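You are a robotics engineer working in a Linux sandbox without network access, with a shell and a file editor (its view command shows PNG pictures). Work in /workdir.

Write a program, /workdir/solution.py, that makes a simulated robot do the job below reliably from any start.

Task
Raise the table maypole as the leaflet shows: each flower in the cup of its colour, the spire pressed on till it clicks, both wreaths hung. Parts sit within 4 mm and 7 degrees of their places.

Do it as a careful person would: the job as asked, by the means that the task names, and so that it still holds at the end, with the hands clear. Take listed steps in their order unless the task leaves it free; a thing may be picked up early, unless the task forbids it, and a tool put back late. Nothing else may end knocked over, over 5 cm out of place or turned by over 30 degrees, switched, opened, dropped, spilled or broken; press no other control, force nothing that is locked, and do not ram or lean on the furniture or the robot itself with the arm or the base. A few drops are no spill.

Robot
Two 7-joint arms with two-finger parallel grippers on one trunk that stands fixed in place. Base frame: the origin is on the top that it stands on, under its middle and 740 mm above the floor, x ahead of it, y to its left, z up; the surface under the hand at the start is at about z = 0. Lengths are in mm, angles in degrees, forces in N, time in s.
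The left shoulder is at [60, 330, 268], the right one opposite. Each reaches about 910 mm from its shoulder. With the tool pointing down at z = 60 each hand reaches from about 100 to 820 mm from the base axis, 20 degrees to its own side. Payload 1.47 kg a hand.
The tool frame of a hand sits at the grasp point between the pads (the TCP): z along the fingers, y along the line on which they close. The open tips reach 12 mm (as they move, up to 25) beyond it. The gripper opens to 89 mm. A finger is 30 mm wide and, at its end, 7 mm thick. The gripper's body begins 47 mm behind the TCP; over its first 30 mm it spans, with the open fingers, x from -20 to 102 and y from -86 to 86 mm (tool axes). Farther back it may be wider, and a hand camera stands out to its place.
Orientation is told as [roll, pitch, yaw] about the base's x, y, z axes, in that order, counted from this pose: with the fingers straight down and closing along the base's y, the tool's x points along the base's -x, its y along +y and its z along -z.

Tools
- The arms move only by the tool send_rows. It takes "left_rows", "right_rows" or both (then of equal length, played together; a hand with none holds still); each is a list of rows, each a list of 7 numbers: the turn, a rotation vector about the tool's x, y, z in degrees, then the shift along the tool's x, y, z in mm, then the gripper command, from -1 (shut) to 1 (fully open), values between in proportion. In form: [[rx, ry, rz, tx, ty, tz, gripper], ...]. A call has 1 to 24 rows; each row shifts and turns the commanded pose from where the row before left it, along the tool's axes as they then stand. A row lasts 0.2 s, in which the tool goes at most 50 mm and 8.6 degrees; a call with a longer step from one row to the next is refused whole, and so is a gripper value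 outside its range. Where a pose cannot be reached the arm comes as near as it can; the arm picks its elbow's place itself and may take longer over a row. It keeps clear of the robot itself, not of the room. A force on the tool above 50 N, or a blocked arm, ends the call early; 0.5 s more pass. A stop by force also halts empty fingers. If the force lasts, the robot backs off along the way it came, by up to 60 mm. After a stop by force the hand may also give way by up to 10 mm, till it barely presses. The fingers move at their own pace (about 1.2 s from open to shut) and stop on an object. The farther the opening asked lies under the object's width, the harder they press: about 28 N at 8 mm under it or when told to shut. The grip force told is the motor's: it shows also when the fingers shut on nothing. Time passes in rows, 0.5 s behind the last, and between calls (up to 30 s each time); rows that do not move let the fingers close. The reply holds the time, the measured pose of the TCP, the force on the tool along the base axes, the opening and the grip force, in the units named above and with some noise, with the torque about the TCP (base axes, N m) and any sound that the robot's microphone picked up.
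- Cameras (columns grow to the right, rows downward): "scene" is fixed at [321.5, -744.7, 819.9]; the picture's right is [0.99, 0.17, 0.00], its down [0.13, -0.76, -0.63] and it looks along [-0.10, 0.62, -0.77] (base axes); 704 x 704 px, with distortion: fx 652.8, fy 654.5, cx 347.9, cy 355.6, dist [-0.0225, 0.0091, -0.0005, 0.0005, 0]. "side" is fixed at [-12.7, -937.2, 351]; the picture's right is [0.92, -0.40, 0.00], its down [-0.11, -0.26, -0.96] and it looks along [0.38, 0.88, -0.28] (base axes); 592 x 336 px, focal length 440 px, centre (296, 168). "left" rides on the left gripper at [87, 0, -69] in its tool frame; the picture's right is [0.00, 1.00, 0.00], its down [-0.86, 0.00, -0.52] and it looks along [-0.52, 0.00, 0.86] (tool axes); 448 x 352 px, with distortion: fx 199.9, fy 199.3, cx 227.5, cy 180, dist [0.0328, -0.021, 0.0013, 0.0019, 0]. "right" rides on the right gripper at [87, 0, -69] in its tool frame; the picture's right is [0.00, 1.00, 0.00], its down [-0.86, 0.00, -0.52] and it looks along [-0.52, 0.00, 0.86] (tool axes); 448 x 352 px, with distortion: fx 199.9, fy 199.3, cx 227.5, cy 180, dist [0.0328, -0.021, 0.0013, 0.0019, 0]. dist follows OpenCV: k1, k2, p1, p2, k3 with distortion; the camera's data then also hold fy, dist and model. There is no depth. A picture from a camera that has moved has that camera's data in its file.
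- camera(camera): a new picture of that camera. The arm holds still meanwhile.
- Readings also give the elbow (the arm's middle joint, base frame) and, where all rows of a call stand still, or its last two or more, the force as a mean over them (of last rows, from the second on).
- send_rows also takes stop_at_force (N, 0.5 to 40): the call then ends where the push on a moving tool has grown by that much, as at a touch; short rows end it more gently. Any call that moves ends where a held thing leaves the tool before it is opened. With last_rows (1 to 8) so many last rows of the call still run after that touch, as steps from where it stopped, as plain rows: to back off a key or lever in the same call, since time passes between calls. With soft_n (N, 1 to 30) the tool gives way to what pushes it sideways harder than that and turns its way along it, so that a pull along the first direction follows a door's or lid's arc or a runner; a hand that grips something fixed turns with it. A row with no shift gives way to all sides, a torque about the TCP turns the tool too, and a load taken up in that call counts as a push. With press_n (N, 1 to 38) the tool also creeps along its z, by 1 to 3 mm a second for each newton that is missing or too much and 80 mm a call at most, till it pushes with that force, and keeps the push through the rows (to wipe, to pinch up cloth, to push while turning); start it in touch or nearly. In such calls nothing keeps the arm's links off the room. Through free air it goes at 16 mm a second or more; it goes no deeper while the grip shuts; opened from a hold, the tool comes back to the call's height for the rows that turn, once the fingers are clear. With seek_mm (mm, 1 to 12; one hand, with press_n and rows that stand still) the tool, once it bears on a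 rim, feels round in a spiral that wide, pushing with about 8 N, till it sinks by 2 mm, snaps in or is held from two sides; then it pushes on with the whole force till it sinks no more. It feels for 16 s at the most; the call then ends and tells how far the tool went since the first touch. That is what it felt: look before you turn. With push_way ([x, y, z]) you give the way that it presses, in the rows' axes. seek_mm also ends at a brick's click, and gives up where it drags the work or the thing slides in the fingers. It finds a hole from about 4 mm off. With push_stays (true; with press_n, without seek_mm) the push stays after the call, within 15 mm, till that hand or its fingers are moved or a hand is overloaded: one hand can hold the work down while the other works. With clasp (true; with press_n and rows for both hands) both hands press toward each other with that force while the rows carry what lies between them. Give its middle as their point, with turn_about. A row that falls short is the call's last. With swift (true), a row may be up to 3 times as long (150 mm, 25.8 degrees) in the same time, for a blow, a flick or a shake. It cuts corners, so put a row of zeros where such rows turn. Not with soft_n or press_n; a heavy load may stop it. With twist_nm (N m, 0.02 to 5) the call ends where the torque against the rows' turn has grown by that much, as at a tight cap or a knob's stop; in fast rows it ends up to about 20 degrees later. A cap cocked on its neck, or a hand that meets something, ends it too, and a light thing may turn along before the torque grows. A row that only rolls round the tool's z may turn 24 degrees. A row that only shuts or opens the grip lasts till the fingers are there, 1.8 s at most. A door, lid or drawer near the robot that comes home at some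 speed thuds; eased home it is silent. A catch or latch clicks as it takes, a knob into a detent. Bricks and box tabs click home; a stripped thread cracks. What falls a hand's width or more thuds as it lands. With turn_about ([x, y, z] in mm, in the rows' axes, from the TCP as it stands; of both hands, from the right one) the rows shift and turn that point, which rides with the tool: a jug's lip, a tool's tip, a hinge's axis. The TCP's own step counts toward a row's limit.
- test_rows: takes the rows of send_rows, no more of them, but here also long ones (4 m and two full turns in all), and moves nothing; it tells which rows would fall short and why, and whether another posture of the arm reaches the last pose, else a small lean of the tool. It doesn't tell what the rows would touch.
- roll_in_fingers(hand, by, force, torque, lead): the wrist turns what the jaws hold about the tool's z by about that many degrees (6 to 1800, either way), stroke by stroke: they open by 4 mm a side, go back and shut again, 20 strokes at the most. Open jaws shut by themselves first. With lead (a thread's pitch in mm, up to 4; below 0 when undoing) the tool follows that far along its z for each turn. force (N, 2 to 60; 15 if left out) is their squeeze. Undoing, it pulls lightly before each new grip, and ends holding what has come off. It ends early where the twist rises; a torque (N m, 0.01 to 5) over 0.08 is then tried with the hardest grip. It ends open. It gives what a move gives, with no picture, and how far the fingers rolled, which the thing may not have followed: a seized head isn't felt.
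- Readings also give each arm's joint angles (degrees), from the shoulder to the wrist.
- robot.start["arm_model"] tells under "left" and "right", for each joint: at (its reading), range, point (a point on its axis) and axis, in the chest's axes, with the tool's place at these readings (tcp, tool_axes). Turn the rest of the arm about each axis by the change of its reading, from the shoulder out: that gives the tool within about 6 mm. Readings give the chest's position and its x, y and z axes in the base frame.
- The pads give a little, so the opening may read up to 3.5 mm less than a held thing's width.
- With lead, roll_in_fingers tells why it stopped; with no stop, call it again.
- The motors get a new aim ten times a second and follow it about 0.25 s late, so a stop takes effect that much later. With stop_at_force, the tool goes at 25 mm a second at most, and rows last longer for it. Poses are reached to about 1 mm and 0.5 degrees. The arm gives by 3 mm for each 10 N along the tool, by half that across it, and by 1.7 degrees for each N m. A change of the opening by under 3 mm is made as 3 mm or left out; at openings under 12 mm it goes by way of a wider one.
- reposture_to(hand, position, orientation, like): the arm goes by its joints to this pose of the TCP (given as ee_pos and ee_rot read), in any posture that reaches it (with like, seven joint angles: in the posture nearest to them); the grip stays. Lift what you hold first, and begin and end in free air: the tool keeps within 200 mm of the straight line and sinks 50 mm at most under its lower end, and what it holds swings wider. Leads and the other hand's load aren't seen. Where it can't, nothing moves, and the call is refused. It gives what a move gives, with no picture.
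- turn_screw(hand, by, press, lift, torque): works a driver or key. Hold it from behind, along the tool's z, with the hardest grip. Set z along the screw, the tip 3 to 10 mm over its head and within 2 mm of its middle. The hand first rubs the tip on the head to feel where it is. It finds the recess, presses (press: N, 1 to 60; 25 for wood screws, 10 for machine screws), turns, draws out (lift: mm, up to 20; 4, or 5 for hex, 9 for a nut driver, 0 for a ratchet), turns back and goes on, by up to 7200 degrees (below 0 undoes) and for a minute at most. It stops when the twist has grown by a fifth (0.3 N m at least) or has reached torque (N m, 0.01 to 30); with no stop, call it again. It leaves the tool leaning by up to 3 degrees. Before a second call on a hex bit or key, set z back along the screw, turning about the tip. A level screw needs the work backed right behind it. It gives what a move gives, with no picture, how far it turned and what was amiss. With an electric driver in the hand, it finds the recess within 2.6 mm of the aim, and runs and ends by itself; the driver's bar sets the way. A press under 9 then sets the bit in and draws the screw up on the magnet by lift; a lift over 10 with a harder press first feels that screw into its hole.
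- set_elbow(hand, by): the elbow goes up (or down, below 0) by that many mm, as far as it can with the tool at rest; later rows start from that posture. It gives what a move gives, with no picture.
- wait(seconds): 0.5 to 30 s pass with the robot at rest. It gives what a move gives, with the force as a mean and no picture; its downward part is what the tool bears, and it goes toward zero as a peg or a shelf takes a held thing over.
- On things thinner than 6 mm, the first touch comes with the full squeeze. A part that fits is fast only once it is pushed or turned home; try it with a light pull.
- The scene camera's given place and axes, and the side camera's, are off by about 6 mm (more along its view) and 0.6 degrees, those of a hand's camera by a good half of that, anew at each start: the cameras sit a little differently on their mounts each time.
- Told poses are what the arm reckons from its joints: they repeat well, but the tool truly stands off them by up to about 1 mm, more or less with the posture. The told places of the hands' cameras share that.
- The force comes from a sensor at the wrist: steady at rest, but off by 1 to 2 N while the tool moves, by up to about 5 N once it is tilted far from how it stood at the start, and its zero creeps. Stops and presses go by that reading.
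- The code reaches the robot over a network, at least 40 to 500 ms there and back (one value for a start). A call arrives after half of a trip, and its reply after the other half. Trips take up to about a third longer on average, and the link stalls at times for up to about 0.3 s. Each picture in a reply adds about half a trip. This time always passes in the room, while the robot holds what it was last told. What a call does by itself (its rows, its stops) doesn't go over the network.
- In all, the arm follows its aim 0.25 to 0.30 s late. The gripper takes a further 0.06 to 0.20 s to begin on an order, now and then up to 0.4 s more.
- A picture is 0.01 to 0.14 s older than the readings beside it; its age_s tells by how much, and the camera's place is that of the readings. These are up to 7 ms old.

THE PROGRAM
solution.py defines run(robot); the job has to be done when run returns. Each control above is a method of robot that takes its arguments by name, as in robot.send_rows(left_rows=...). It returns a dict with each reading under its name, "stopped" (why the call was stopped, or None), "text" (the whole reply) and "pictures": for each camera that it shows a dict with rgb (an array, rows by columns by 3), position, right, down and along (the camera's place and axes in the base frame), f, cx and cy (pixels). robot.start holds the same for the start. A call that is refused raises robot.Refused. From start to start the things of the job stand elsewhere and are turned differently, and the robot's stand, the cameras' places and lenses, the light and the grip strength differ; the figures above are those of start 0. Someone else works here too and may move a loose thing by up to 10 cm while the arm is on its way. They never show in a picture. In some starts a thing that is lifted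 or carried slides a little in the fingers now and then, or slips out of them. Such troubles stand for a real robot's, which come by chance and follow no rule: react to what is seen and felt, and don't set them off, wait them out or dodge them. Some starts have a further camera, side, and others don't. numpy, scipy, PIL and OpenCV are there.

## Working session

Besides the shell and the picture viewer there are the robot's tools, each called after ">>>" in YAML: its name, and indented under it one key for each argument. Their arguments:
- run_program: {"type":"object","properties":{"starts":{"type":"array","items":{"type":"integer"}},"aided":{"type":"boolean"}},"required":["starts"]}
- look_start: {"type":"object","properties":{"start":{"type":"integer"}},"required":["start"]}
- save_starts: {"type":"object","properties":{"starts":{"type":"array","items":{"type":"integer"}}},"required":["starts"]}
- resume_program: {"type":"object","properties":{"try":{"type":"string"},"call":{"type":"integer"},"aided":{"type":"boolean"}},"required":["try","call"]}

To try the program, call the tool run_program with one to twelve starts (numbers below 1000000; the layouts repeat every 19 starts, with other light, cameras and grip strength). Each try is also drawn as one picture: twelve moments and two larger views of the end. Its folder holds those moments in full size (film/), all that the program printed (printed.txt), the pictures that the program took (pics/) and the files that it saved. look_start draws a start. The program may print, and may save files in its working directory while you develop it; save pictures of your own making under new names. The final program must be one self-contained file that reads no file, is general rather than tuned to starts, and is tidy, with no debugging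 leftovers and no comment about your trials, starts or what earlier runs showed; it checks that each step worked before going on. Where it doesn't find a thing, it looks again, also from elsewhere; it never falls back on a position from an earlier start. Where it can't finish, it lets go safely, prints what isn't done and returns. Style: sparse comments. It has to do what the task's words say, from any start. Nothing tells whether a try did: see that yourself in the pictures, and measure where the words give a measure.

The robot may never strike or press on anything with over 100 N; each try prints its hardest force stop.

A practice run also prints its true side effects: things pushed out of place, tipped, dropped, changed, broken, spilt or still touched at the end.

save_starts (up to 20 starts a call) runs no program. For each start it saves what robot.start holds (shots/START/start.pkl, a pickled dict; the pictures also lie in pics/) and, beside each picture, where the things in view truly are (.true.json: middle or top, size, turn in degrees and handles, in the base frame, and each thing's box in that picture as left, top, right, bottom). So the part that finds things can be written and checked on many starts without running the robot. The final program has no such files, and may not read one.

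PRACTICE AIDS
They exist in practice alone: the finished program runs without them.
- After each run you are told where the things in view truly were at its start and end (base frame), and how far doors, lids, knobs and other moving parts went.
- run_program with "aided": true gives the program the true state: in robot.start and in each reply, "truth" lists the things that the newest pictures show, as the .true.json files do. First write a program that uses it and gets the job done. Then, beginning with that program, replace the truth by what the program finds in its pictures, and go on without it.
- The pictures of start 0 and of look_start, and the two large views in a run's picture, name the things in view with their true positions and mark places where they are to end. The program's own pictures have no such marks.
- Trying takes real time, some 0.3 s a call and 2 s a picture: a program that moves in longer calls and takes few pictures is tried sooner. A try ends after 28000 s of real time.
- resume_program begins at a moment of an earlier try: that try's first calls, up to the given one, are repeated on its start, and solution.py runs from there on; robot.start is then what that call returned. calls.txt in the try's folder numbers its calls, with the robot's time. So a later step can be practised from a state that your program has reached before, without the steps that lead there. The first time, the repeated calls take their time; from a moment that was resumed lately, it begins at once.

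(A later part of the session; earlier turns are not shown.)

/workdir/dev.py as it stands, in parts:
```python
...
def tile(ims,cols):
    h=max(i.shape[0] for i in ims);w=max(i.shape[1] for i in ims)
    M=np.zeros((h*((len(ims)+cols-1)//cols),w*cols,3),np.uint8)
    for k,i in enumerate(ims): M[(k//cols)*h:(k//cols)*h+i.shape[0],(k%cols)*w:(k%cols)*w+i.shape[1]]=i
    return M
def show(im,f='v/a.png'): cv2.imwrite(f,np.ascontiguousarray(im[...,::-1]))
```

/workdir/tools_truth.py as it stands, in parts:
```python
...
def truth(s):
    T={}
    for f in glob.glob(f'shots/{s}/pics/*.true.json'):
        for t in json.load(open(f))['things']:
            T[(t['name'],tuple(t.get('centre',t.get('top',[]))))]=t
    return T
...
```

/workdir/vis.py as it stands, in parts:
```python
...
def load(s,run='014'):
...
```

```bash
cd /workdir && cat src/40_sight.py; cat vis.py; cat build.py
```

```text
# ---------------------------------------------------------------- sight

# A colour is a stretch in the plane of log(red / green) and log(blue / green): its ends, its width, its least brightness.
PALETTE = {
    "white": ((0.0, 0.0), (0.06, -0.07), 0.09, 125), "blue": ((-0.2, 0.35), (-0.4, 0.55), 0.2, 20),
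    "yellow": ((0.1, -0.75), (0.28, -1.5), 0.17, 40), "red": ((0.8, -0.1), (1.3, -0.15), 0.25, 30),
    "purple": ((0.27, 0.42), (0.48, 0.7), 0.17, 20), "orange": ((0.49, -0.58), (0.68, -1.0), 0.13, 60),
    "pink": ((0.2, 0.09), (0.52, 0.06), 0.12, 85), "green": ((-0.24, -0.38), (-0.45, -0.72), 0.2, 0),
    "moss": ((-0.17, -0.45), (-0.22, -0.6), 0.14, 30), "gold": ((0.2, -0.72), (0.45, -1.5), 0.19, 30),
    "wood": ((0.08, -0.18), (0.28, -0.4), 0.13, 40),
}
LOOKALIKE = {"moss": "green", "gold": "yellow"}


def sigmoid(x):
    return 0.5 + 0.5 * np.tanh(x / 2)


class View:
    """One picture of a hand's camera."""

    def __init__(self, picture, arm):
        axes = np.array([picture[k] for k in ("right", "down", "along")]).T
        self.told = frame(picture["position"], Rotation.from_matrix(axes).as_matrix())
        self.arm, self.blockers = arm, arm.blockers()
        self.focal = np.array([picture["f"], picture.get("fy", picture["f"])])
        self.centre = np.array([picture["cx"], picture["cy"]])
        self.dist = picture.get("dist", np.zeros(5))
        self.rgb = cv2.GaussianBlur(np.asarray(picture["rgb"], np.float32), (0, 0), 0.6)
        self.size = np.array(self.rgb.shape[1::-1])
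        self.maps = {}

    @property
    def pose(self):
        return self.told @ self.arm.lens

    def project(self, points, pose=None):
        """Pixels of the points; those behind the camera land far outside."""
        T = self.pose if pose is None else pose
        q = (points - T[:3, 3]) @ T[:3, :3]
        depth = np.maximum(q[..., 2], 1e-2)
        x, y = q[..., 0] / depth, q[..., 1] / depth
        k1, k2, p1, p2, k3 = self.dist
        r = x * x + y * y
        near, s = r < 2.5, np.minimum(r, 2.5)
        scale = 1 + s * (k1 + s * (k2 + s * k3))
        bent = [x * scale + near * (2 * p1 * x * y + p2 * (r + 2 * x * x)), y * scale + near * (p1 * (r + 2 * y * y) + 2 * p2 * x * y)]
        return np.stack(bent, axis=-1) * self.focal + self.centre

    def inside(self, pixels, margin=0.0):
        return np.all((pixels >= margin) & (pixels <= self.size - 1 - margin), axis=-1)

    def likeness(self, colour):
        if colour not in self.maps:
            bright = self.rgb.max(axis=2)
            if colour == "dark":
                self.maps[colour] = np.clip(2.5 * (1 - (bright + 8) / (cv2.dilate(bright, np.ones((9, 9))) + 8)), 0, 1)
            else:
                a, b, width, least = (np.float32(v) for v in PALETTE[colour])
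                logs = np.log(self.rgb + 8)
                offset = logs[..., ::2] - logs[..., 1:2] - a
                offset -= np.clip(offset @ (b - a) / ((b - a) @ (b - a)), 0, 1)[..., None] * (b - a)
                self.maps[colour] = sigmoid((width - np.hypot(offset[..., 0], offset[..., 1])) / 0.025) * sigmoid((bright - least + 10) / 6)
        return self.maps[colour]

    def evidence(self, colour, known, reach):
        """Patches of the colour no wider than about reach (pixels); NaN where the robot or a known thing explains them."""
        like = cv2.GaussianBlur(self.likeness(colour), (0, 0), 1.0)
        mask = np.zeros(like.shape, np.uint8)
        kin = ("robot", LOOKALIKE.get(colour, colour))
        for s in self.blockers + [s for s in known if LOOKALIKE.get(s.colour, s.colour) in kin]:
            pixels = self.project(s.edges[:, 0])
            pixels = pixels[self.inside(pixels, -500)]
            if len(pixels) > 2:
                cv2.fillConvexPoly(mask, cv2.convexHull(np.round(pixels).astype(np.int32)), 1)
        like = like - cv2.morphologyEx(like, cv2.MORPH_OPEN, np.ones((reach, reach)))
        return np.where(cv2.dilate(mask, np.ones((5, 5))), np.nan, like)

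    def outline(self, solids, others):
        """Points where the solids show an edge: against what is behind them, or where a lit top meets a darker side."""
        eye = self.pose[:3, 3]
        edges = np.concatenate([s.edges for s in solids])
        owner = np.repeat(np.arange(len(solids)), [len(s.edges) for s in solids])
        scene = solids + others + self.blockers
        colours = np.array([s.colour or "" for s in scene])
        far = np.linalg.norm(edges[:, 0] - eye, axis=1)
        breadth = np.einsum("nki,ni->nk", edges[:, 2:], eye - edges[:, 0]) * (self.focal[0] / far ** 2)[:, None]
        rise = unit(edges[:, 2:])[..., 2]
        sliver = (breadth > 0) & (breadth < 3.5) & (rise < 0.5) & (np.abs(edges[:, 1, 2:]) < 0.5)
        crease = np.all(breadth > 0, axis=1) & (rise.max(axis=1) > 0.7) & (rise.min(axis=1) < 0.3) & (breadth.max(axis=1) > 3)
        keep = np.flatnonzero((crease | (breadth[:, 0] * breadth[:, 1] < 0) & ~sliver.any(axis=1)) & (colours[owner] != "moss"))
        keep = keep[self.inside(self.project(edges[keep, 0]), 4)]
        points, way, owner, far, crease = edges[keep, 0], edges[keep, 1], owner[keep], far[keep], crease[keep]
        side = unit(edges[keep, 2:]) * ~(crease[:, None] & (rise[keep] > 0.7))[..., None]
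        out = unit(np.cross(way, points - eye))
        out *= np.sign(np.sum(out * side.sum(axis=1), axis=1))[:, None]
        free = np.ones(len(keep), bool)
        for sign in (1, -1) if len(keep) else ():
            entry = hits(eye, points + sign * out * (0.3 + far[:, None] / 400), scene)
            entry[np.arange(len(keep)), owner] = np.inf
            depth = (entry.min(axis=1) - 1) * far
            if sign > 0:
                free &= np.isinf(depth) | (colours[entry.argmin(axis=1)] != colours[owner]) & (depth > -2.5)
            else:
                free &= depth > np.where(crease & (colours[owner] != "dark"), 1.0, -2.5)
        points, way, out = points[free], way[free], out[free]
        pixels = self.project(points)
        normals = unit(self.project(points + 0.1 * way) - pixels)[:, ::-1] * (1, -1)
        normals *= np.sign(np.sum(normals * (self.project(points + 0.1 * out) - pixels), axis=1))[:, None]
        return points, normals, colours[owner[free]], crease[free]

    def find_edges(self, pixels, normals, colours, creases, reach):
        """For each pixel the edge of its colour along its normal: how far off it lies, and how clear it is."""
        steps = np.arange(-np.ceil(reach) - 2, np.ceil(reach) + 2.1, 0.5)
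        at = (pixels[:, None] + steps[:, None] * normals[:, None]).astype(np.float32)
        rgb = cv2.remap(self.rgb, at, None, cv2.INTER_CUBIC, borderMode=cv2.BORDER_REPLICATE)
        like = np.zeros(at.shape[:2])
        for colour in set(colours):
            like[colours == colour] = cv2.remap(self.likeness(colour), at[colours == colour], None, cv2.INTER_LINEAR)
        slope = np.linalg.norm(rgb[:, 4:] - rgb[:, :-4], axis=2)
        before, here, after = slope[:, 1:-3], slope[:, 2:-2], slope[:, 3:-1]
        inner, outer = np.maximum(like[:, :-8], like[:, 2:-6]), like[:, 8:]
        bright = rgb.max(axis=2) + 8
        darker = np.clip(3 * (1 - bright[:, 8:] / bright[:, :-8]), 0, 1) * (creases & (colours != "dark"))[:, None]
        clear = inner * np.maximum(darker, 1 - np.where(colours == "wood", 0.4, 0.8)[:, None] * outer) * here / (here + 14)
        clear *= (here >= before) & (here > after)
        best = np.argmax(clear * np.exp(-0.7 * (steps[4:-4] / reach) ** 2), axis=1)
        before, here, after, clear = (v[np.arange(len(best)), best] for v in (before, here, after, clear))
        return steps[4:-4][best] + 0.25 * np.clip((after - before) / np.maximum(2 * here - before - after, 1e-6), -1, 1), clear


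class Guess:
    """A pose of a shape and how far it may be off: mm along and degrees about the given axes, at the pivot."""

    def __init__(self, shape, pose, doubt, pivot=None, axes=np.eye(4)):
        self.shape, self.first, self.doubt = shape, pose, np.array(doubt, float)
        pivot = np.mean([s.T[:3, 3] for s in shape], axis=0) if pivot is None else pivot
        self.hinge = frame(put(pose, pivot), axes[:3, :3])
        self.pose, self.match, self.count, self.spread = pose, 0.0, 0, self.doubt

    def moved(self, six):
        return self.hinge @ nudge(six * self.doubt) @ inv(self.hinge) @ self.first


def fit(guesses, views, others, slack=(), reaches=(5, 3, 1.5, 1, 1)):
    """Moves the guesses till their outlines lie on the edges in the views. Each reach (mm) is one round.

    slack lists (views, doubt) for cameras whose place may be off too; their corrections are returned."""
    group = {id(v): len(guesses) + k for k, (members, _) in enumerate(slack) for v in members}
    x = np.zeros((len(guesses) + len(slack), 6))

    def camera(view, x):
        k = group.get(id(view))
        return view.pose if k is None else view.pose @ nudge(x[k] * slack[k - len(guesses)][1])

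    for reach in reaches:
        shapes = [placed(g.shape, g.pose) for g in guesses]
        rows, gaps, weights, scales, owners = [np.zeros((0, x.size))], [[]], [[]], [[]], [[]]
        for (i, g), view in itertools.product(enumerate(guesses), views):
            points, normals, colours, creases = view.outline(shapes[i], sum(shapes[:i] + shapes[i + 1:], others))
            if len(points) < 4:
                continue
            local = put(inv(g.pose), points)
            pixels = view.project(points, camera(view, x))
            per_mm = view.focal[0] / np.median((points - view.pose[:3, 3]) @ view.pose[:3, 2])
            gap, clear = view.find_edges(pixels, normals, colours, creases, max(2.0, reach * per_mm))
            J = np.zeros((len(points),) + x.shape)
            for k, n in itertools.product({i, group.get(id(view), i)}, range(6)):
                y = x.copy()
                y[k, n] += 0.01
                J[:, k, n] = 100 * np.sum((view.project(put(g.moved(y[i]), local), camera(view, y)) - pixels) * normals, axis=1)
            rows.append(J.reshape(len(points), -1))
            gaps.append(gap)
            weights.append(clear)
            scales.append(np.full(len(gap), max(0.6, 0.3 * reach * per_mm, 0.45 * per_mm)))
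            owners.append(np.full(len(gap), i))
        J, gap, clear, scale, owner = (np.concatenate(v) for v in (rows, gaps, weights, scales, owners))
        step = np.zeros(x.size)
        for relax in (3, 2, 1.5, 1, 1):
            w = clear / (1 + ((gap - J @ step) / (relax * scale)) ** 2) / (relax * scale / 0.6)
            normal = J.T @ (w[:, None] * J) + np.eye(x.size)
            step = np.linalg.solve(normal, J.T @ (w * gap) - x.ravel())
        x += step.reshape(x.shape)
        good = (clear > 0.2) & (np.abs(gap - J @ step) < 2 * scale)
        spread = np.sqrt(np.diag(np.linalg.inv(normal))).reshape(x.shape)
        for i, g in enumerate(guesses):
            g.pose, g.spread = g.moved(x[i]), spread[i] * g.doubt
            g.count = int(np.sum(good & (owner == i)))
            g.match = g.count / (np.sum(owner == i) + 5)
    return [nudge(x[len(guesses) + k] * doubt) for k, (_, doubt) in enumerate(slack)]


def peaks(points, values, spacing, count):
    chosen = []
    for i in np.argsort(-values)[:3000]:
        if len(chosen) == count or values[i] < max(0.1, 0.35 * values.max()):
            break
        if all(np.linalg.norm(points[i] - points[j]) > spacing for j in chosen):
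            chosen.append(i)
    return points[chosen]


def search(part, views, known, spot=None, radius=140.0):
    """Likely poses of a part that rests somewhere on the table, or near the spot, the best first."""
    maps = {(id(v), c): v.evidence(c, known, part.patch) for v in views for c in part.probes}

    def support(colour, points):
        total, count = np.zeros(points.shape[:-1]), np.zeros(points.shape[:-1])
        for v in views:
            pixels = np.round(v.project(points))
            seen = v.inside(pixels)
            pixels = np.where(seen[..., None], pixels, 0).astype(int)
            value = maps[id(v), colour][pixels[..., 1], pixels[..., 0]]
            seen &= np.isfinite(value)
            total += np.where(seen, value, 0)
            count += seen
        return (total + 0.1) / (count + 0.7)

    def score(poses):
        return sum(weight * support(c, spread(poses, points)).mean(axis=1) for c, (weight, points) in part.probes.items())

    (x0, x1), (y0, y1) = TABLE if spot is None else [(v - radius, v + radius) for v in spot[:2]]
    key, (_, anchors) = next(iter(part.probes.items()))
    grid = np.stack(np.meshgrid(np.arange(x0, x1, 6), np.arange(y0, y1, 6), part.heights), axis=-1).reshape(-1, 3)
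    seeds = peaks(grid, support(key, grid), 22, 7)
    found, dice = [], np.random.default_rng(0)
    for rest, free in part.rests if len(seeds) else ():
        turned = [turn(Z, yaw) @ rest for yaw in range(0, 360, part.yaw_step)]
        poses = np.array([frame(seed) @ T @ frame(-a) for seed in seeds for T in turned for a in anchors[::len(anchors) // 6]])
        if not free[2]:
            poses[:, 2, 3] = rest[2, 3]
        scores = score(poses)
        for _ in range(3):
            best = poses[scores.argmax()]
            scores[np.abs(spread(poses, anchors) - put(best, anchors)).mean(axis=(1, 2)) < 8] = 0
            for size in (6, 5, 4, 3, 2, 1.5):
                steps = np.vstack([np.zeros(6), dice.normal(0, size, (100, 6)) * free])
                centre = put(best, anchors.mean(axis=0))
                tries = np.tile(best, (len(steps), 1, 1))
                tries[:, :3, 3] -= centre
                tries[:, :3] = Rotation.from_rotvec(steps[:, 3:], degrees=True).as_matrix() @ tries[:, :3]
                tries[:, :3, 3] += centre + steps[:, :3]
                values = score(tries)
                best = tries[values.argmax()]
            found.append((values.max(), best))
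    return sorted(found, key=lambda f: -f[0])
import subprocess,pickle,time,importlib.util,os
import glob
open('lib.py','w').write(''.join(open(p).read() for p in sorted(glob.glob('src/[1-8]*.py'))))
from lib import *
from dev import tile,show
np.set_printoptions(precision=2,suppress=True,linewidth=170)
class F: pass
def load(s,run='014'):
    r=F(); r.start=pickle.load(open(f'shots/{s%19}/start.pkl','rb')); g=Rig(r)
    P=pickle.load(open(f'runs/{run}_start{s}/data.pkl','rb'))['pics']; V=[]
    for p in P:
        for a,j,T in zip((g.left,g.right),p['joints'],p['poses']): a.joints,a.pose=j,T
        v=View(p['pic'],getattr(g,p['side'])); v.name=p['name']; v.raw=p['pic']['rgb']; V.append(v)
    T={}
    for p in P:
        for t in p['truth']:
            n=t['name']
            if n=='wooden wreath':
                if any(k.startswith(n) and abs(T[k]['centre'][1]-t['centre'][1])<20 for k in T): continue
                n+=str(sum(k.startswith(n) for k in T))
            T[n]=t
    return g,V,T
def overlay(v,shapes,others=[],size=300,half=None,pose=None):
    allp=np.concatenate([s.edges[:,0] for s in shapes[0]]); px=v.project(allp,pose); c=(px.min(0)+px.max(0))/2; h=half or min(220,max(np.ptp(px,axis=0).max()/2*1.15+4,12))
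    k=size/(2*h); M=np.array([[k,0,size/2-k*c[0]],[0,k,size/2-k*c[1]]]); im=cv2.warpAffine(v.raw,M,(size,size),flags=cv2.INTER_CUBIC)
    for i,sh in enumerate(shapes):
        p,n,col,cr=v.outline(sh,sum(shapes[:i]+shapes[i+1:],others))
        if not len(p): continue
        q=v.project(p,pose); gap,cl=v.find_edges(q,n,col,cr,2.5)
        for a,g_,c_ in zip(q,gap,cl):
            a=a@M[:,:2].T+M[:,2]
            cv2.circle(im,(int(a[0]*8),int(a[1]*8)),9,(0,255,255) if c_>0.2 and abs(g_)<1.2 else (255,0,0) if c_>0.2 else (255,0,255),-1,cv2.LINE_AA,3)
    return im
def calibrate(g,V,T,show_=False):
    ft=T['maypole foot']; foot=shift(*ft['centre'][:2])@turn(Z,ft['yaw']); out=[]
    for a in (g.left,g.right):
        vs=[v for v in V if v.arm is a and v.name=='foot']
        G=Guess(foot_shape(),foot,(5,5,0.01,0.01,0.01,3))
        a.lens=a.lens@fit([G],vs,[],[(vs,np.array([3,3,3,.3,.3,.3]))],(6,4,2,1,1))[0]
        if show_: print(a.side,G.pose[:3,3]-foot[:3,3],round(heading(G.pose[:3,0])-ft['yaw'],2),round(G.match,2),G.count,a.lens[:3,3],turn_of(a.lens),G.spread)
        out.append(G.pose)
    return out
import sys,glob
parts=sorted(glob.glob('src/[1-8]*.py'))+[f'src/{a}' for a in sys.argv[1:]]
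open('solution.py','w').write(''.join(open(p).read() for p in parts).rstrip()+'\n')
```

```bash
cd /workdir && cat src/90_mech.py src/91_wreath.py src/92_data.py; cat t10.py t11.py; cat dev.py; cat tools_truth.py; ls runs | tail -30
```

```text
import pickle
np.set_printoptions(precision=1,suppress=True,linewidth=160)
PICS=[]
class Load:
    def __init__(s,solids,H):
        s.solids,s.H=solids,H
    def balls_in_hand(s):
        out=[]
        for o in s.solids:
            k=np.argmax(o.half); r=np.sort(o.half)[1]
            for u in np.linspace(-1,1,int(o.half[k]/5)+1): out.append(np.r_[put(s.H@o.T,np.eye(3)[k]*u*max(0,o.half[k]-r)),r])
        return np.array(out)
def run(robot):
    try: run2(robot)
    finally: pickle.dump(dict(pics=PICS),open('data.pkl','wb'))
def run2(robot):
    rig=Rig(robot); L,R=rig.left,rig.right
    T={t['name']:t for t in robot.start['truth']}
    def pic(a,name=''):
        d=robot.camera(camera=a.side); PICS.append(dict(name=name,side=a.side,pic=d['pictures'][a.side],pose=a.pose,width=a.width,truth=d.get('truth'),H=a.load.H if a.load else None)); return d
    def tr(a,n):
        d=pic(a,n); return [(t['centre'],t['yaw'],t['tilt']) for t in d['truth'] if n in t['name']]
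    def st(a,tag,d=None):
        print(tag,a.pose[:3,3],a.force,a.width,a.squeeze,{k[:30]:(v if not isinstance(v,str) else v[:40]) for k,v in (d or {}).items() if not k.startswith(('left','right','chest')) and k not in('text','truth','pictures','stopped')})
    foot=frame(T['maypole foot']['centre']*np.array([1,1,0]))@turn(Z,T['maypole foot']['yaw'])
    kit=frame(T['crossbar']['centre']*np.array([1,1,0]))@turn(Z,T['crossbar']['yaw'])
    fixed=stand_shape()+placed(pole_board_shape(),kit)+placed(flower_board_shape(),kit@shift(-600,45))+placed(leaflet_shape(),kit@shift(-300,301))+placed(foot_shape(),foot)
    things={'bar':placed(crossbar_shape(),kit@shift(z=54)),'w':placed([box(None,(-85,85),(84,96),(9,66))],kit)}
    for n,t in T.items():
        if 'flower' in n and 'wooden' in n: things[n]=[rod(None,(t['centre'][2]-23,t['centre'][2]+23),13,at=t['centre'][:2])]
    def world(): return fixed+sum(things.values(),[])
    def pick(a,P,solids,grips,w):
        opts=[];Gs=[]
        for c,F,phi,gx,gz in grips:
            G=P@F@turn(Y,phi)@frame(R=DOWN)@shift(-gx,0,-gz)
            gap=hand_gap([G],w+14,world())[0]
            if gap>1: opts.append((c,shift(z=50)@G,[G]));Gs.append(G)
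            print('gap',phi,round(gap,1),end='; ')
        a.grip(w+14)
        i=a.travel(opts,world()); print('grip',i,a.joints); pic(a,'hover')
        a.settle(Gs[i]); pic(a,'at'); a.grip(0); st(a,'shut')
        a.load=Load(solids,inv(a.pose)@P); pic(a,'shut')
        a.move(shift(z=70)@a.aim); st(a,'up')
    def bring(a,places,off):
        opts=[];Gs=[]
        for c,P in places:
            G=P@inv(a.load.H)
            gap=hand_gap([G,frame(off)@G,shift(z=-15)@G],a.width+10,world()).min()
            if gap>2: opts.append((c+10*max(0,20-gap),frame(off)@G,[G]));Gs.append(G)
        i=a.travel(opts,world()); print('place',i,len(opts),a.joints,tool_vector(Gs[i]))
        return Gs[i]
    def insert(a,G,name,above,force=8):
        a.settle(shift(z=above)@G); st(a,'pre'); print(tr(a,name))
        hit=a.feel(shift(z=-3)@G,5); st(a,'feel'); print('left',a.pose[2,3]-G[2,3],tr(a,name))
        if a.pose[2,3]-G[2,3]>2:
            d=a.press(-Z,force,seek_mm=5); st(a,'seek',d); print('left',a.pose[2,3]-G[2,3],tr(a,name))
    def release(a,w,name):
        a.grip(w+10); a.load=None; a.move(a.aim@shift(z=-60)); print('end',tr(a,name))
    L.untwist(world(),True); print(L.joints)
    mast=along(put(kit,(3,-69,25))+[0,102.5,0],-Y,Z)
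    pick(R,mast,mast_shape(),[(0,shift(z=h)@turn(Z,psi),phi,gx,gz) for h in (100,) for psi in (0,180) for phi,gx,gz in ((-55,-2,19),)],16)
    print(tr(R,'mast'))
    seat=foot@shift(z=21)
    G=bring(R,[(0,seat@turn(Z,a)) for a in (0,180)],(0,0,70))
    insert(R,G,'mast',28); release(R,16,'mast'); things['mast']=placed(mast_shape(),seat)
    del things['bar']
    pick(R,kit@shift(z=54),crossbar_shape(),[(0,shift(z=8)@turn(Z,psi),0,0,14) for psi in (0,180)],18)
    print(tr(R,'crossbar'))
    bar=foot@shift(z=197)
    G=bring(R,[(0,bar)],(0,0,55))
    insert(R,G,'crossbar',34); release(R,18,'crossbar'); things['bar']=placed(crossbar_shape(),bar)
    print(tr(R,'mast'))
    R.untwist(world(),True)
    h=np.radians(-103); ax=np.array([np.cos(h),np.sin(h),0.05])
    spire=along(np.array(T['maypole spire']['centre'])-41*ax,ax,Z)
    pick(L,spire,spire_shape(),[(0,shift(z=32)@turn(Z,psi),phi,gx,gz) for psi in (0,180) for phi,gx,gz in ((-60,-5,22),)],15)
    print(tr(L,'spire'))
    G=bring(L,[(0,foot@shift(z=213)@turn(Z,a)) for a in range(0,360,20)],(0,0,45))
    insert(L,G,'spire',18)
    for f in (15,25,35):
        d=L.press(-Z,f,rows=5); st(L,'press',d); print('left',L.pose[2,3]-G[2,3],tr(L,'spire'))
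        if 'heard' in d: break
    release(L,15,'spire'); things['spire']=placed(spire_shape(),foot@shift(z=213))
    L.untwist(world(),True)
    del things['w']
    for k,x in enumerate((-55,55)):
        W=kit@shift(x,90,37)@turn(X,90)
        pick(R,W,wreath_shape(),[(0,turn(Z,90+s*40)@shift(22.5)@along((0,0,0),X,Y*t),s*t*40*-1,gx,14) for s in (1,-1) for t in (1,-1) for gx in (0,)],12)
        print(tr(R,'wreath'))
        hook=bar@shift(80*(2*k-1),0,HOOK_FLOOR-6)
        places=[(abs(angle((hook@turn(X,f)@turn(Z,a)@inv(R.load.H))[:3,2],-Z)-45),hook@turn(X,f)@turn(Z,a)) for f in (90,-90) for a in range(0,360,10)]
        G=bring(R,places,-35*foot[:3,1]); print(tr(R,'wreath'))
        R.settle(G); st(R,'on'); print(tr(R,'wreath'))
        R.feel(shift(z=-14)@G,3,2); st(R,'down'); print('left',R.pose[2,3]-G[2,3],tr(R,'wreath'))
        release(R,12,'wreath')
    R.untwist(world(),True); print(tr(R,'wreath'))
    robot.camera(camera='scene')
    pickle.dump(dict(pics=PICS),open('data.pkl','wb'))
import pickle
np.set_printoptions(precision=1,suppress=True,linewidth=160)
PICS=[]
class Load:
    def __init__(s,solids,H):
        s.solids,s.H=solids,H
    def balls_in_hand(s):
        out=[]
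        for o in s.solids:
            k=np.argmax(o.half); r=np.sort(o.half)[1]
            for u in np.linspace(-1,1,int(o.half[k]/5)+1): out.append(np.r_[put(s.H@o.T,np.eye(3)[k]*u*max(0,o.half[k]-r)),r])
        return np.array(out)
def run(robot):
    try: run2(robot)
    finally: pickle.dump(dict(pics=PICS),open('data.pkl','wb'))
def run2(robot):
    rig=Rig(robot); L,R=rig.left,rig.right
    T={}
    def pic(a,name=''):
        d=robot.camera(camera=a.side); PICS.append(dict(name=name,side=a.side,pic=d['pictures'][a.side],pose=a.pose,width=a.width,truth=d.get('truth'),H=a.load.H if a.load else None)); return d
    def tr(a,n):
        d=pic(a,n); return [(t['centre'],t['yaw'],t['tilt']) for t in d['truth'] if n in t['name'] or 'mast' in t['name']]
    def st(a,tag,d=None):
        print(tag,a.pose[:3,3],a.force,a.width,a.squeeze,{k[:30]:(v if not isinstance(v,str) else v[:40]) for k,v in (d or {}).items() if not k.startswith(('left','right','chest')) and k not in('text','truth','pictures','stopped')})
    foot=shift(365,-73)@turn(Z,57)
    kit=shift(346,-382)@turn(Z,-90)
    fixed=stand_shape()+placed(pole_board_shape(),kit)+placed(flower_board_shape(),kit@shift(-600,45))+placed(leaflet_shape(),kit@shift(-300,301))+placed(foot_shape(),foot)
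    things={'bar':placed(crossbar_shape(),kit@shift(z=54)),'w':placed([box(None,(-85,85),(84,96),(9,66))],kit)}
    for n,t in T.items():
        if 'flower' in n and 'wooden' in n: things[n]=[rod(None,(t['centre'][2]-23,t['centre'][2]+23),13,at=t['centre'][:2])]
    def world(): return fixed+sum(things.values(),[])
    def pick(a,P,solids,grips,w):
        opts=[];Gs=[]
        for c,F,phi,gx,gz in grips:
            G=P@F@turn(Y,phi)@frame(R=DOWN)@shift(-gx,0,-gz)
            gap=hand_gap([G],w+14,world())[0]
            if gap>1: opts.append((c,shift(z=50)@G,[G]));Gs.append(G)
            print('gap',phi,round(gap,1),end='; ')
        a.grip(w+14)
        i=a.travel(opts,world()); print('grip',i,a.joints); pic(a,'hover')
        a.settle(Gs[i]); pic(a,'at'); a.grip(0); st(a,'shut')
        a.load=Load(solids,inv(a.pose)@P); pic(a,'shut')
        a.move(shift(z=70)@a.aim); st(a,'up')
    def bring(a,places,off):
        opts=[];Gs=[]
        for c,P in places:
            G=P@inv(a.load.H)
            gap=hand_gap([G,frame(off)@G,shift(z=-15)@G],a.width+10,world()).min()
            if gap>2: opts.append((c+10*max(0,20-gap),frame(off)@G,[G]));Gs.append(G)
        print(len(opts),[round(o[0]) for o in opts]); i=a.travel(opts,world()); print('place',i,len(opts),a.joints,tool_vector(Gs[i]))
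        return Gs[i]
    def insert(a,G,name,above,force=8):
        a.settle(shift(z=above)@G); st(a,'pre'); print(tr(a,name))
        hit=a.feel(shift(z=-3)@G,5); st(a,'feel'); print('left',a.pose[2,3]-G[2,3],tr(a,name))
        if a.pose[2,3]-G[2,3]>2:
            d=a.press(-Z,force,seek_mm=5); st(a,'seek',d); print('left',a.pose[2,3]-G[2,3],tr(a,name))
    def release(a,w,name):
        a.grip(w+10); a.load=None; a.move(a.aim@shift(z=-60)); print('end',tr(a,name))
    bar=foot@shift(z=197); things['bar']=placed(crossbar_shape(),bar); things['mast']=placed(mast_shape(),foot@shift(z=21))
    L.opening=0; st(L,'0'); L.send(L.still(3)); st(L,'still'); L.move(shift(-2,1,2)@L.aim); st(L,'moved'); L.grip(26); st(L,'open'); L.send(L.still(3)); st(L,'still')
    G=shift(z=60)@L.aim@shift(z=-30); p=L.line(G); print(tool_vector(G)); L.send(L.rows(p,p.steps(30))+L.still(1)); st(L,'back'); things['spire']=placed(spire_shape(),foot@shift(z=213))
    L.untwist(world(),True)
    del things['w']
    for k,x in enumerate((-55,55)):
        W=kit@shift(x,90,37)@turn(X,90)
        pick(R,W,wreath_shape(),[(0,along((0,0,0),Y,X*t),0,-26,27) for t in (1,-1)],12)
        print(tr(R,'wreath'))
        hook=bar@shift(80*(2*k-1),0,HOOK_FLOOR-6)
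        places=[(abs(angle((hook@turn(X,f)@turn(Z,a)@inv(R.load.H))[:3,2],-Z)-25),hook@turn(X,f)@turn(Z,a)) for f in (90,-90) for a in range(0,360,6)]
        G=bring(R,places,-35*foot[:3,1]); print(tr(R,'wreath'))
        R.settle(G); st(R,'on'); print(tr(R,'wreath'))
        R.feel(shift(z=-14)@G,3,2); st(R,'down'); print('left',R.pose[2,3]-G[2,3],tr(R,'wreath'))
        release(R,12,'wreath')
    R.untwist(world(),True); print(tr(R,'wreath'))
    robot.camera(camera='scene')
    pickle.dump(dict(pics=PICS),open('data.pkl','wb'))

import pickle
np.set_printoptions(precision=1,suppress=True,linewidth=160)
PICS=[]
def run(robot):
    try: run2(robot)
    finally: pickle.dump(dict(pics=PICS),open('data.pkl','wb'))
def run2(robot):
    rig=Rig(robot); L,R=rig.left,rig.right
    T={t['name']:t for t in robot.start['truth']}
    def pic(a,name=''):
        d=robot.camera(camera=a.side); o=rig.other(a)
        PICS.append(dict(name=name,side=a.side,pic=d['pictures'][a.side],pose=a.pose,width=a.width,truth=d.get('truth'),joints=(L.joints,R.joints),poses=(L.pose,R.pose)))
        T.update({t['name']:t for t in d['truth']})
    pic(L,'start'); pic(R,'start')
    foot=frame(T['maypole foot']['centre']*np.array([1,1,0]))@turn(Z,T['maypole foot']['yaw'])
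    kit=frame(T['crossbar']['centre']*np.array([1,1,0]))@turn(Z,T['crossbar']['yaw'])
    fixed=stand_shape()+placed(leaflet_shape(),kit@shift(-300,301))+[box(None,(-100,600),(-700,600),(0,72))]
    def look(a,eye,target,name,yaws=None):
        now=tool_vector(a.aim)[5]
        for ys in ([yaws] if yaws else [[now],now+np.arange(30,360,30)]):
            o=[(c,P,[]) for c,P in eye_poses(np.array(eye,float),target,ys)]
            i,p=a.plan(o,fixed)
            if p is not None:
                a.follow(p); pic(a,name); return True
        print('no look',name,np.array(eye))
    for a in (R,L): a.move(shift(z=max(0,330-a.aim[2,3]))@a.aim)
    R.untwist(fixed,True)
    for a in (L,R):
        f=foot[:3,3]+[0,0,30]
        for az,d,h,yaw in ((180,70,260,0),(250,70,195,70),(110,70,195,-70),(180,130,200,0),(0,30,330,0)):
            yaw2=yaw+a.sign*35
            az+=a.sign*35
            look(a,f+[d*np.cos(np.radians(az)),d*np.sin(np.radians(az)),h],f,'foot',[yaw2,yaw2+20,yaw2-20])
        if a is L:
            for e,t in (((300,170,440),(380,200,0)),((280,330,420),(330,300,0)),((240,140,400),(130,150,0)),((230,260,420),(150,300,0))): look(a,e,t,'survey')
            names=[n for n in T if 'wooden flower' in n or 'spire' in n]
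        else:
            for e,t in (((260,-350,420),(320,-400,0)),((330,-480,400),(320,-420,0))): look(a,e,t,'survey')
            names=['maypole mast','crossbar','wooden wreath']
        for n in names:
            c=np.array(T[n]['centre']); h=165 if a is L else 200
            x=a.aim[:3,0]*[1,1,0]; y=a.aim[:3,1]*[1,1,0]
            for s in (-1,1): look(a,c+unit(x)*45+unit(y)*s*75+[0,0,h],c,n)
        a.untwist(fixed,True)
from vis import *
ims=[]
for s in (0,41,5,16,32):
    g,V,T=load(s); f=calibrate(g,V,T)
    kit=shift(*T['crossbar']['centre'][:2])@turn(Z,T['crossbar']['yaw'])
    fixed=placed(pole_board_shape(),kit)
    items=[('maypole mast',mast_shape(),kit@along((-99.5,-69,25),X,Z),(0,0,102.5)),('crossbar',crossbar_shape(),kit@shift(z=54),(0,0,-9.5)),
       ('wooden wreath',wreath_shape(),kit@shift(55,90,37)@turn(X,90),(0,0,0)),('wooden wreath',wreath_shape(),kit@shift(-55,90,37)@turn(X,90),(0,0,0))]
    for n,sh,P,c in items:
        vs=[v for v in V if v.arm is g.right and v.name in('maypole mast','crossbar','wooden wreath')]
        G=Guess(sh,P,(4,4,4,5,5,5)); t=time.time(); fit([G],vs,fixed)
        D=inv(P)@G.pose
        print(s,n[-6:],put(G.pose,c)-put(P,c),turn_of(D),round(G.match,2),G.count,G.spread,round(time.time()-t,1))
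        if s==0: ims+=[overlay(v,[placed(sh,G.pose)],fixed,size=600) for v in vs if v.name==n][:2 if len(ims)<4 else 1]
show(tile(ims,3))
from vis import *
import collections
def resid(G,vs,others,acc,name):
    sh=placed(G.shape,G.pose)
    for v in vs:
        p,n,col,cr=v.outline(sh,others)
        if len(p)<4: continue
        q=v.project(p); gap,cl=v.find_edges(q,n,col,cr,2.5); depth=(p-v.pose[:3,3])@v.pose[:3,2]
        own=np.argmin([np.abs(s.distance(p)) +0*i for i,s in enumerate(sh)],0) if 0 else np.argmin([np.linalg.norm(p[:,None]-s.edges[None,:,0],axis=2).min(1) for s in sh],0)
        # 3D outward
        o=v.pose[:3,:2]@n.T
        for k in np.flatnonzero((cl>0.3)&(np.abs(gap)<2.2)&(depth<260)):
            s=sh[own[k]]; d=s.T[:3,:3].T@o[:,k]; loc=put(inv(s.T),p[k])
            if s.is_round: key='r' if abs(d[2])<0.5 else '+z' if d[2]>0.85 else '-z' if d[2]<-0.85 else None
            else:
                a=np.abs(d).argmax(); key=('-+'[int(d[a]>0)]+'xyz'[a]) if abs(d[a])>0.8 else None
            if key: acc[name,(own[k] if 'wreath' not in name else 0) if not(name=='flower' and own[k]>2) else 3,key].append(gap[k]*depth[k]/200)
acc=collections.defaultdict(list); ims=[]
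for s in (0,20,41,5,16,32):
    g,V,T=load(s); f=calibrate(g,V,T)
    for a,ff in zip((g.left,g.right),f): resid(Guess(foot_shape(),ff,np.ones(6)),[v for v in V if v.arm is a and v.name=='foot'],[],acc,'foot')
    kit=shift(*T['crossbar']['centre'][:2])@turn(Z,T['crossbar']['yaw'])
    fixed=placed(pole_board_shape(),kit)
    items=[('mast',mast_shape(),kit@along((-99.5,-69,25),X,Z)@turn(Z,-6)),('crossbar',crossbar_shape(),kit@shift(z=54)),('wreath',wreath_shape(),kit@shift(55,90,37)@turn(X,90))]
    vs=[v for v in V if v.arm is g.right and v.name in('maypole mast','crossbar','wooden wreath')]
    for n,sh,P in items:
        if vs: G=Guess(sh,P,(4,4,4,5,5,5)); fit([G],vs,fixed); resid(G,vs,fixed,acc,n)
    vs=[v for v in V if v.arm is g.left and v.name not in('foot','start')]
    for c in COLOURS:
        t=T[c+' wooden flower']
        if t['tilt']>3: continue
        best=None
        for yaw in (0,20,40):
            G=Guess(flower_shape(c),frame(np.array(t['centre'])-[0,0,23])@turn(Z,yaw),(4,4,4,1,1,15)); fit([G],vs,[])
            if best is None or G.match>best.match: best=G
        G=best; resid(G,vs,[],acc,'flower')
        print(s,c,put(G.pose,(0,0,23))-t['centre'],round(wrap(heading(G.pose[:3,0])-t['yaw'],60),1),round(G.match,2),G.count,end=' | ' if c in('white','yellow','purple') else '\n')
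        if s==16: ims+=[overlay(v,[placed(G.shape,G.pose)],size=300) for v in vs if v.name==t['name']][:2]
for k in sorted(acc):
    if len(acc[k])>25 and (k[0]!='foot' or k[1]<7): print(k[0],k[1],k[2],round(np.median(acc[k]),2),end='; ')
show(tile(ims[:12],6))
import numpy as np, cv2, pickle
from scipy.spatial.transform import Rotation as Rot
from scipy.optimize import least_squares
np.set_printoptions(precision=2,suppress=True,linewidth=160)
class C:
    def __init__(s,p,cal=np.zeros(7)):
        s.rgb=p['rgb']; R=np.array([p['right'],p['down'],p['along']]).T
        u,_,v=np.linalg.svd(R);R=u@v
        s.p=np.array(p['position'])+R@cal[:3]; s.R=R@Rot.from_rotvec(np.radians(cal[3:6])).as_matrix()
        k=1+(cal[6]/100 if len(cal)>6 else 0)
        s.K=np.array([[p['f']*k,0,p['cx']],[0,p.get('fy',p['f'])*k,p['cy']],[0,0,1]]); s.D=np.array(p.get('dist',np.zeros(5)),float)
    def proj(s,P):
        P=np.asarray(P,float);X=(P.reshape(-1,3)-s.p)@s.R
        x=X[:,0]/X[:,2];y=X[:,1]/X[:,2];r=x*x+y*y;k1,k2,p1,p2,k3=s.D
        f=1+k1*r+k2*r*r
        u=x*f+2*p1*x*y+p2*(r+2*x*x);v=y*f+p1*(r+2*y*y)+2*p2*x*y
        return np.stack([u*s.K[0,0]+s.K[0,2],v*s.K[1,1]+s.K[1,2]],-1).reshape(P.shape[:-1]+(2,))
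    def ortho(s,o,a,b,ra,rb,res):
        A=np.arange(ra[0],ra[1],res);B=np.arange(rb[0],rb[1],res)
        P=np.array(o,float)+A[None,:,None]*np.array(a,float)+B[:,None,None]*np.array(b,float)
        uv=s.proj(P).astype(np.float32)
        return cv2.remap(s.rgb,uv[...,0],uv[...,1],cv2.INTER_CUBIC)
def grid(im,ra,rb,res,step=5,lab=10):
    im=im.copy()
    for v in np.arange(np.ceil(ra[0]/step)*step,ra[1],step):
        x=int(round((v-ra[0])/res)); 
        for w in np.arange(np.ceil(rb[0]/step)*step,rb[1],step):
            y=int(round((w-rb[0])/res)); cv2.circle(im,(x,y),1,(255,0,0) if v==0 or w==0 else (0,255,255),-1)
        if v%lab==0: cv2.putText(im,str(int(v)),(x-8,10),0,0.35,(255,255,255),1)
    for w in np.arange(np.ceil(rb[0]/lab)*lab,rb[1],lab):
        cv2.putText(im,str(int(w)),(0,int(round((w-rb[0])/res))+3),0,0.35,(255,255,255),1)
    return im
def tile(ims,cols):
    h=max(i.shape[0] for i in ims);w=max(i.shape[1] for i in ims)
    M=np.zeros((h*((len(ims)+cols-1)//cols),w*cols,3),np.uint8)
    for k,i in enumerate(ims): M[(k//cols)*h:(k//cols)*h+i.shape[0],(k%cols)*w:(k%cols)*w+i.shape[1]]=i
    return M
def show(im,f='v/a.png'): cv2.imwrite(f,np.ascontiguousarray(im[...,::-1]))
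import json,glob,pickle
def truth(s):
    T={}
    for f in glob.glob(f'shots/{s}/pics/*.true.json'):
        for t in json.load(open(f))['things']:
            T[(t['name'],tuple(t.get('centre',t.get('top',[]))))]=t
    return T
if __name__=='__main__':
  for s in range(19):
    d=pickle.load(open(f'shots/{s}/start.pkl','rb'))
    print('== start',s,d['left_ee_pos'],d['right_ee_pos'],list(d['pictures']), d['pictures']['scene']['position'],d['pictures']['left']['f'])
    T=truth(s)
    for k in sorted(T):
        t=T[k]
        if 'size' not in t: print('  ??',t); continue
        n=t['name'].replace('wooden ','').replace('maypole ','').replace(' flower','')
        print(' |',n,[int(x) for x in t['centre']],int(t['yaw']),t['tilt'],end='')
    print()
002_start3
003_start7
004_start7
005_start0
006_start7
007_start7
008_start7
009_start7
010_start7
011_start7
012_start7
013_start7
014_start0
014_start16
014_start20
014_start32
014_start41
014_start5
```

View /workdir/start0/pics/000_scene.png

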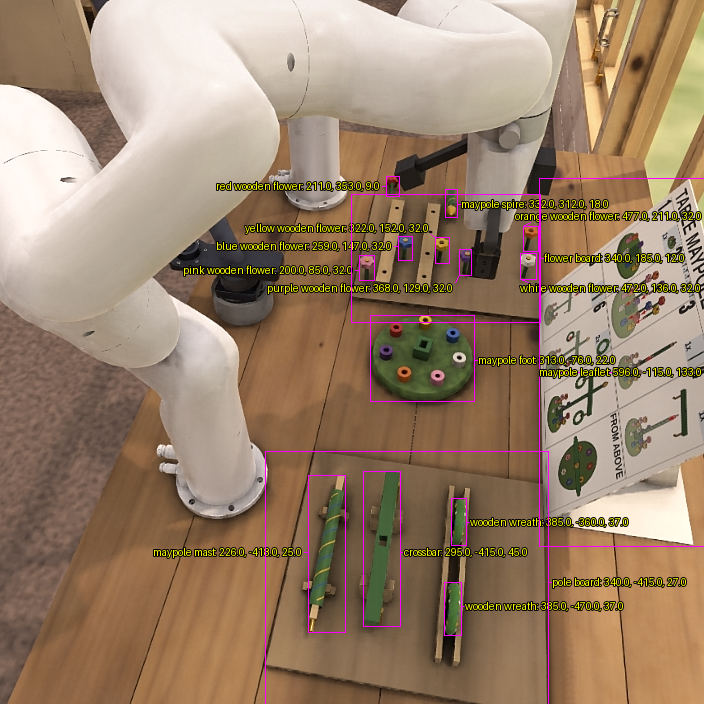

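```bash
cd /workdir && python -c "
from tools_truth import *
for s in range(19):
    T=truth(s); o=[]
    fb=[t for t in T.values() if t['name']=='flower board'][0]
    for k in sorted(T):
        t=T[k]
        if 'spire' in t['name'] or (t['name'].endswith('wooden flower') and (t['tilt']>1 or abs(t['centre'][2]-32)>1)):
            o.append(f\"{t['name'].replace('wooden flower','').replace('maypole','')} {[int(t['centre'][0]-fb['centre'][0]),int(t['centre'][1]-fb['centre'][1]),int(t['centre'][2])]} y{int(t['yaw'])} t{t['tilt']}\")
    print(s,[int(v) for v in fb['centre'][:2]],int(fb['yaw']),' | '.join(o))
"
python -c "
import pickle
d=pickle.load(open('/workdir/runs/014_start0/data.pkl','rb'))['pics']
print([(p['name'][:6],p['side'][0]) for p in d])
print([t for t in d[8]['truth'] if 'spire' in t['name'] or 'red' in t['name']])
"
```

```text
0 [340, 185] -90  spire [-8, 127, 18] y94 t86 | red  [-129, 168, 9] y8 t76
1 [290, 135] -90  spire [-36, 137, 19] y-160 t87 | pink  [-283, 92, 23] y132 t0 | red  [-128, -160, 23] y5 t0
2 [355, 174] -91  spire [-6, 150, 15] y138 t79 | red  [-225, -46, 23] y53 t0
3 [411, 133] -91  spire [108, -38, 19] y50 t87 | orange  [-59, 150, 23] y-141 t0 | pink  [-334, -124, 23] y92 t0 | red  [-352, -42, 23] y-158 t0
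4 [347, 271] -90  spire [126, 18, 19] y5 t87 | pink  [-181, 111, 23] y124 t0 | red  [-199, -40, 23] y-175 t0
5 [390, 185] -90  spire [15, 26, 19] y149 t87 | pink  [-171, 73, 23] y-95 t0 | red  [-187, -17, 9] y-65 t76 | white  [-2, 168, 10] y-2 t82
6 [412, 242] -91  spire [109, 55, 19] y29 t87 | pink  [-256, -100, 23] y155 t0
7 [391, 218] -90  spire [97, 15, 19] y74 t87 | pink  [-188, 99, 23] y-98 t0 | red  [-175, 10, 23] y-143 t0
8 [390, 135] -90  spire [15, 132, 19] y168 t87
9 [390, 235] -90  spire [20, 153, 15] y88 t99 | pink  [-201, 14, 23] y141 t0
10 [390, 185] -90  spire [143, 32, 18] y15 t86 | orange  [101, 150, 23] y144 t0
11 [390, 235] -90  spire [43, 45, 19] y171 t87
12 [390, 235] -90  spire [46, 110, 19] y-178 t87 | red  [-169, -138, 23] y122 t0
13 [390, 235] -90  spire [92, 84, 19] y-113 t87 | red  [-218, -157, 23] y-162 t0
14 [390, 235] -90  spire [79, 54, 19] y39 t87 | pink  [-171, 154, 23] y139 t0
15 [390, 135] -90  spire [80, -8, 19] y28 t87 | pink  [-310, 79, 23] y156 t0 | red  [-210, -80, 23] y169 t0
16 [340, 285] -90  spire [132, -36, 19] y31 t87 | pink  [-302, -50, 23] y-23 t0
17 [300, 242] -90  spire [148, -61, 18] y-102 t87 | pink  [-185, -54, 23] y89 t0
18 [392, 132] -89  spire [118, 29, 19] y61 t87 | red  [-262, -98, 23] y-108 t0
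[('start', 'l'), ('start', 'r'), ('foot', 'l'), ('foot', 'l'), ('foot', 'l'), ('foot', 'l'), ('foot', 'l'), ('survey', 'l'), ('survey', 'l'), ('survey', 'l'), ('survey', 'l'), ('white ', 'l'), ('white ', 'l'), ('blue w', 'l'), ('blue w', 'l'), ('yellow', 'l'), ('yellow', 'l'), ('red wo', 'l'), ('purple', 'l'), ('purple', 'l'), ('orange', 'l'), ('orange', 'l'), ('pink w', 'l'), ('pink w', 'l'), ('maypol', 'l'), ('maypol', 'l'), ('foot', 'r'), ('foot', 'r'), ('foot', 'r'), ('foot', 'r'), ('foot', 'r'), ('survey', 'r'), ('survey', 'r'), ('maypol', 'r'), ('maypol', 'r'), ('crossb', 'r'), ('crossb', 'r'), ('wooden', 'r'), ('wooden', 'r')]
[{'name': 'red wooden flower', 'centre': [211.0, 353.0, 9.0], 'size': [26.0, 26.0, 46.0], 'yaw': 8.0, 'tilt': 76, 'foot_top_z': [-12.0, 30.0]}, {'name': 'maypole spire', 'centre': [332.0, 312.0, 18.0], 'size': [22.0, 22.0, 82.0], 'yaw': 94.0, 'tilt': 86, 'foot_top_z': [4.0, 32.0]}]
```

```bash
cd /workdir && cat > t12.py <<'E'
from vis import *
ims=[]
g,V,T=load(0)
ims=[v.raw for v in V if v.name in('start','survey')]+[v.raw for v in V if v.name=='foot'][:1]
show(tile(ims,3))
E
python t12.py
```

```text
(no output)
```

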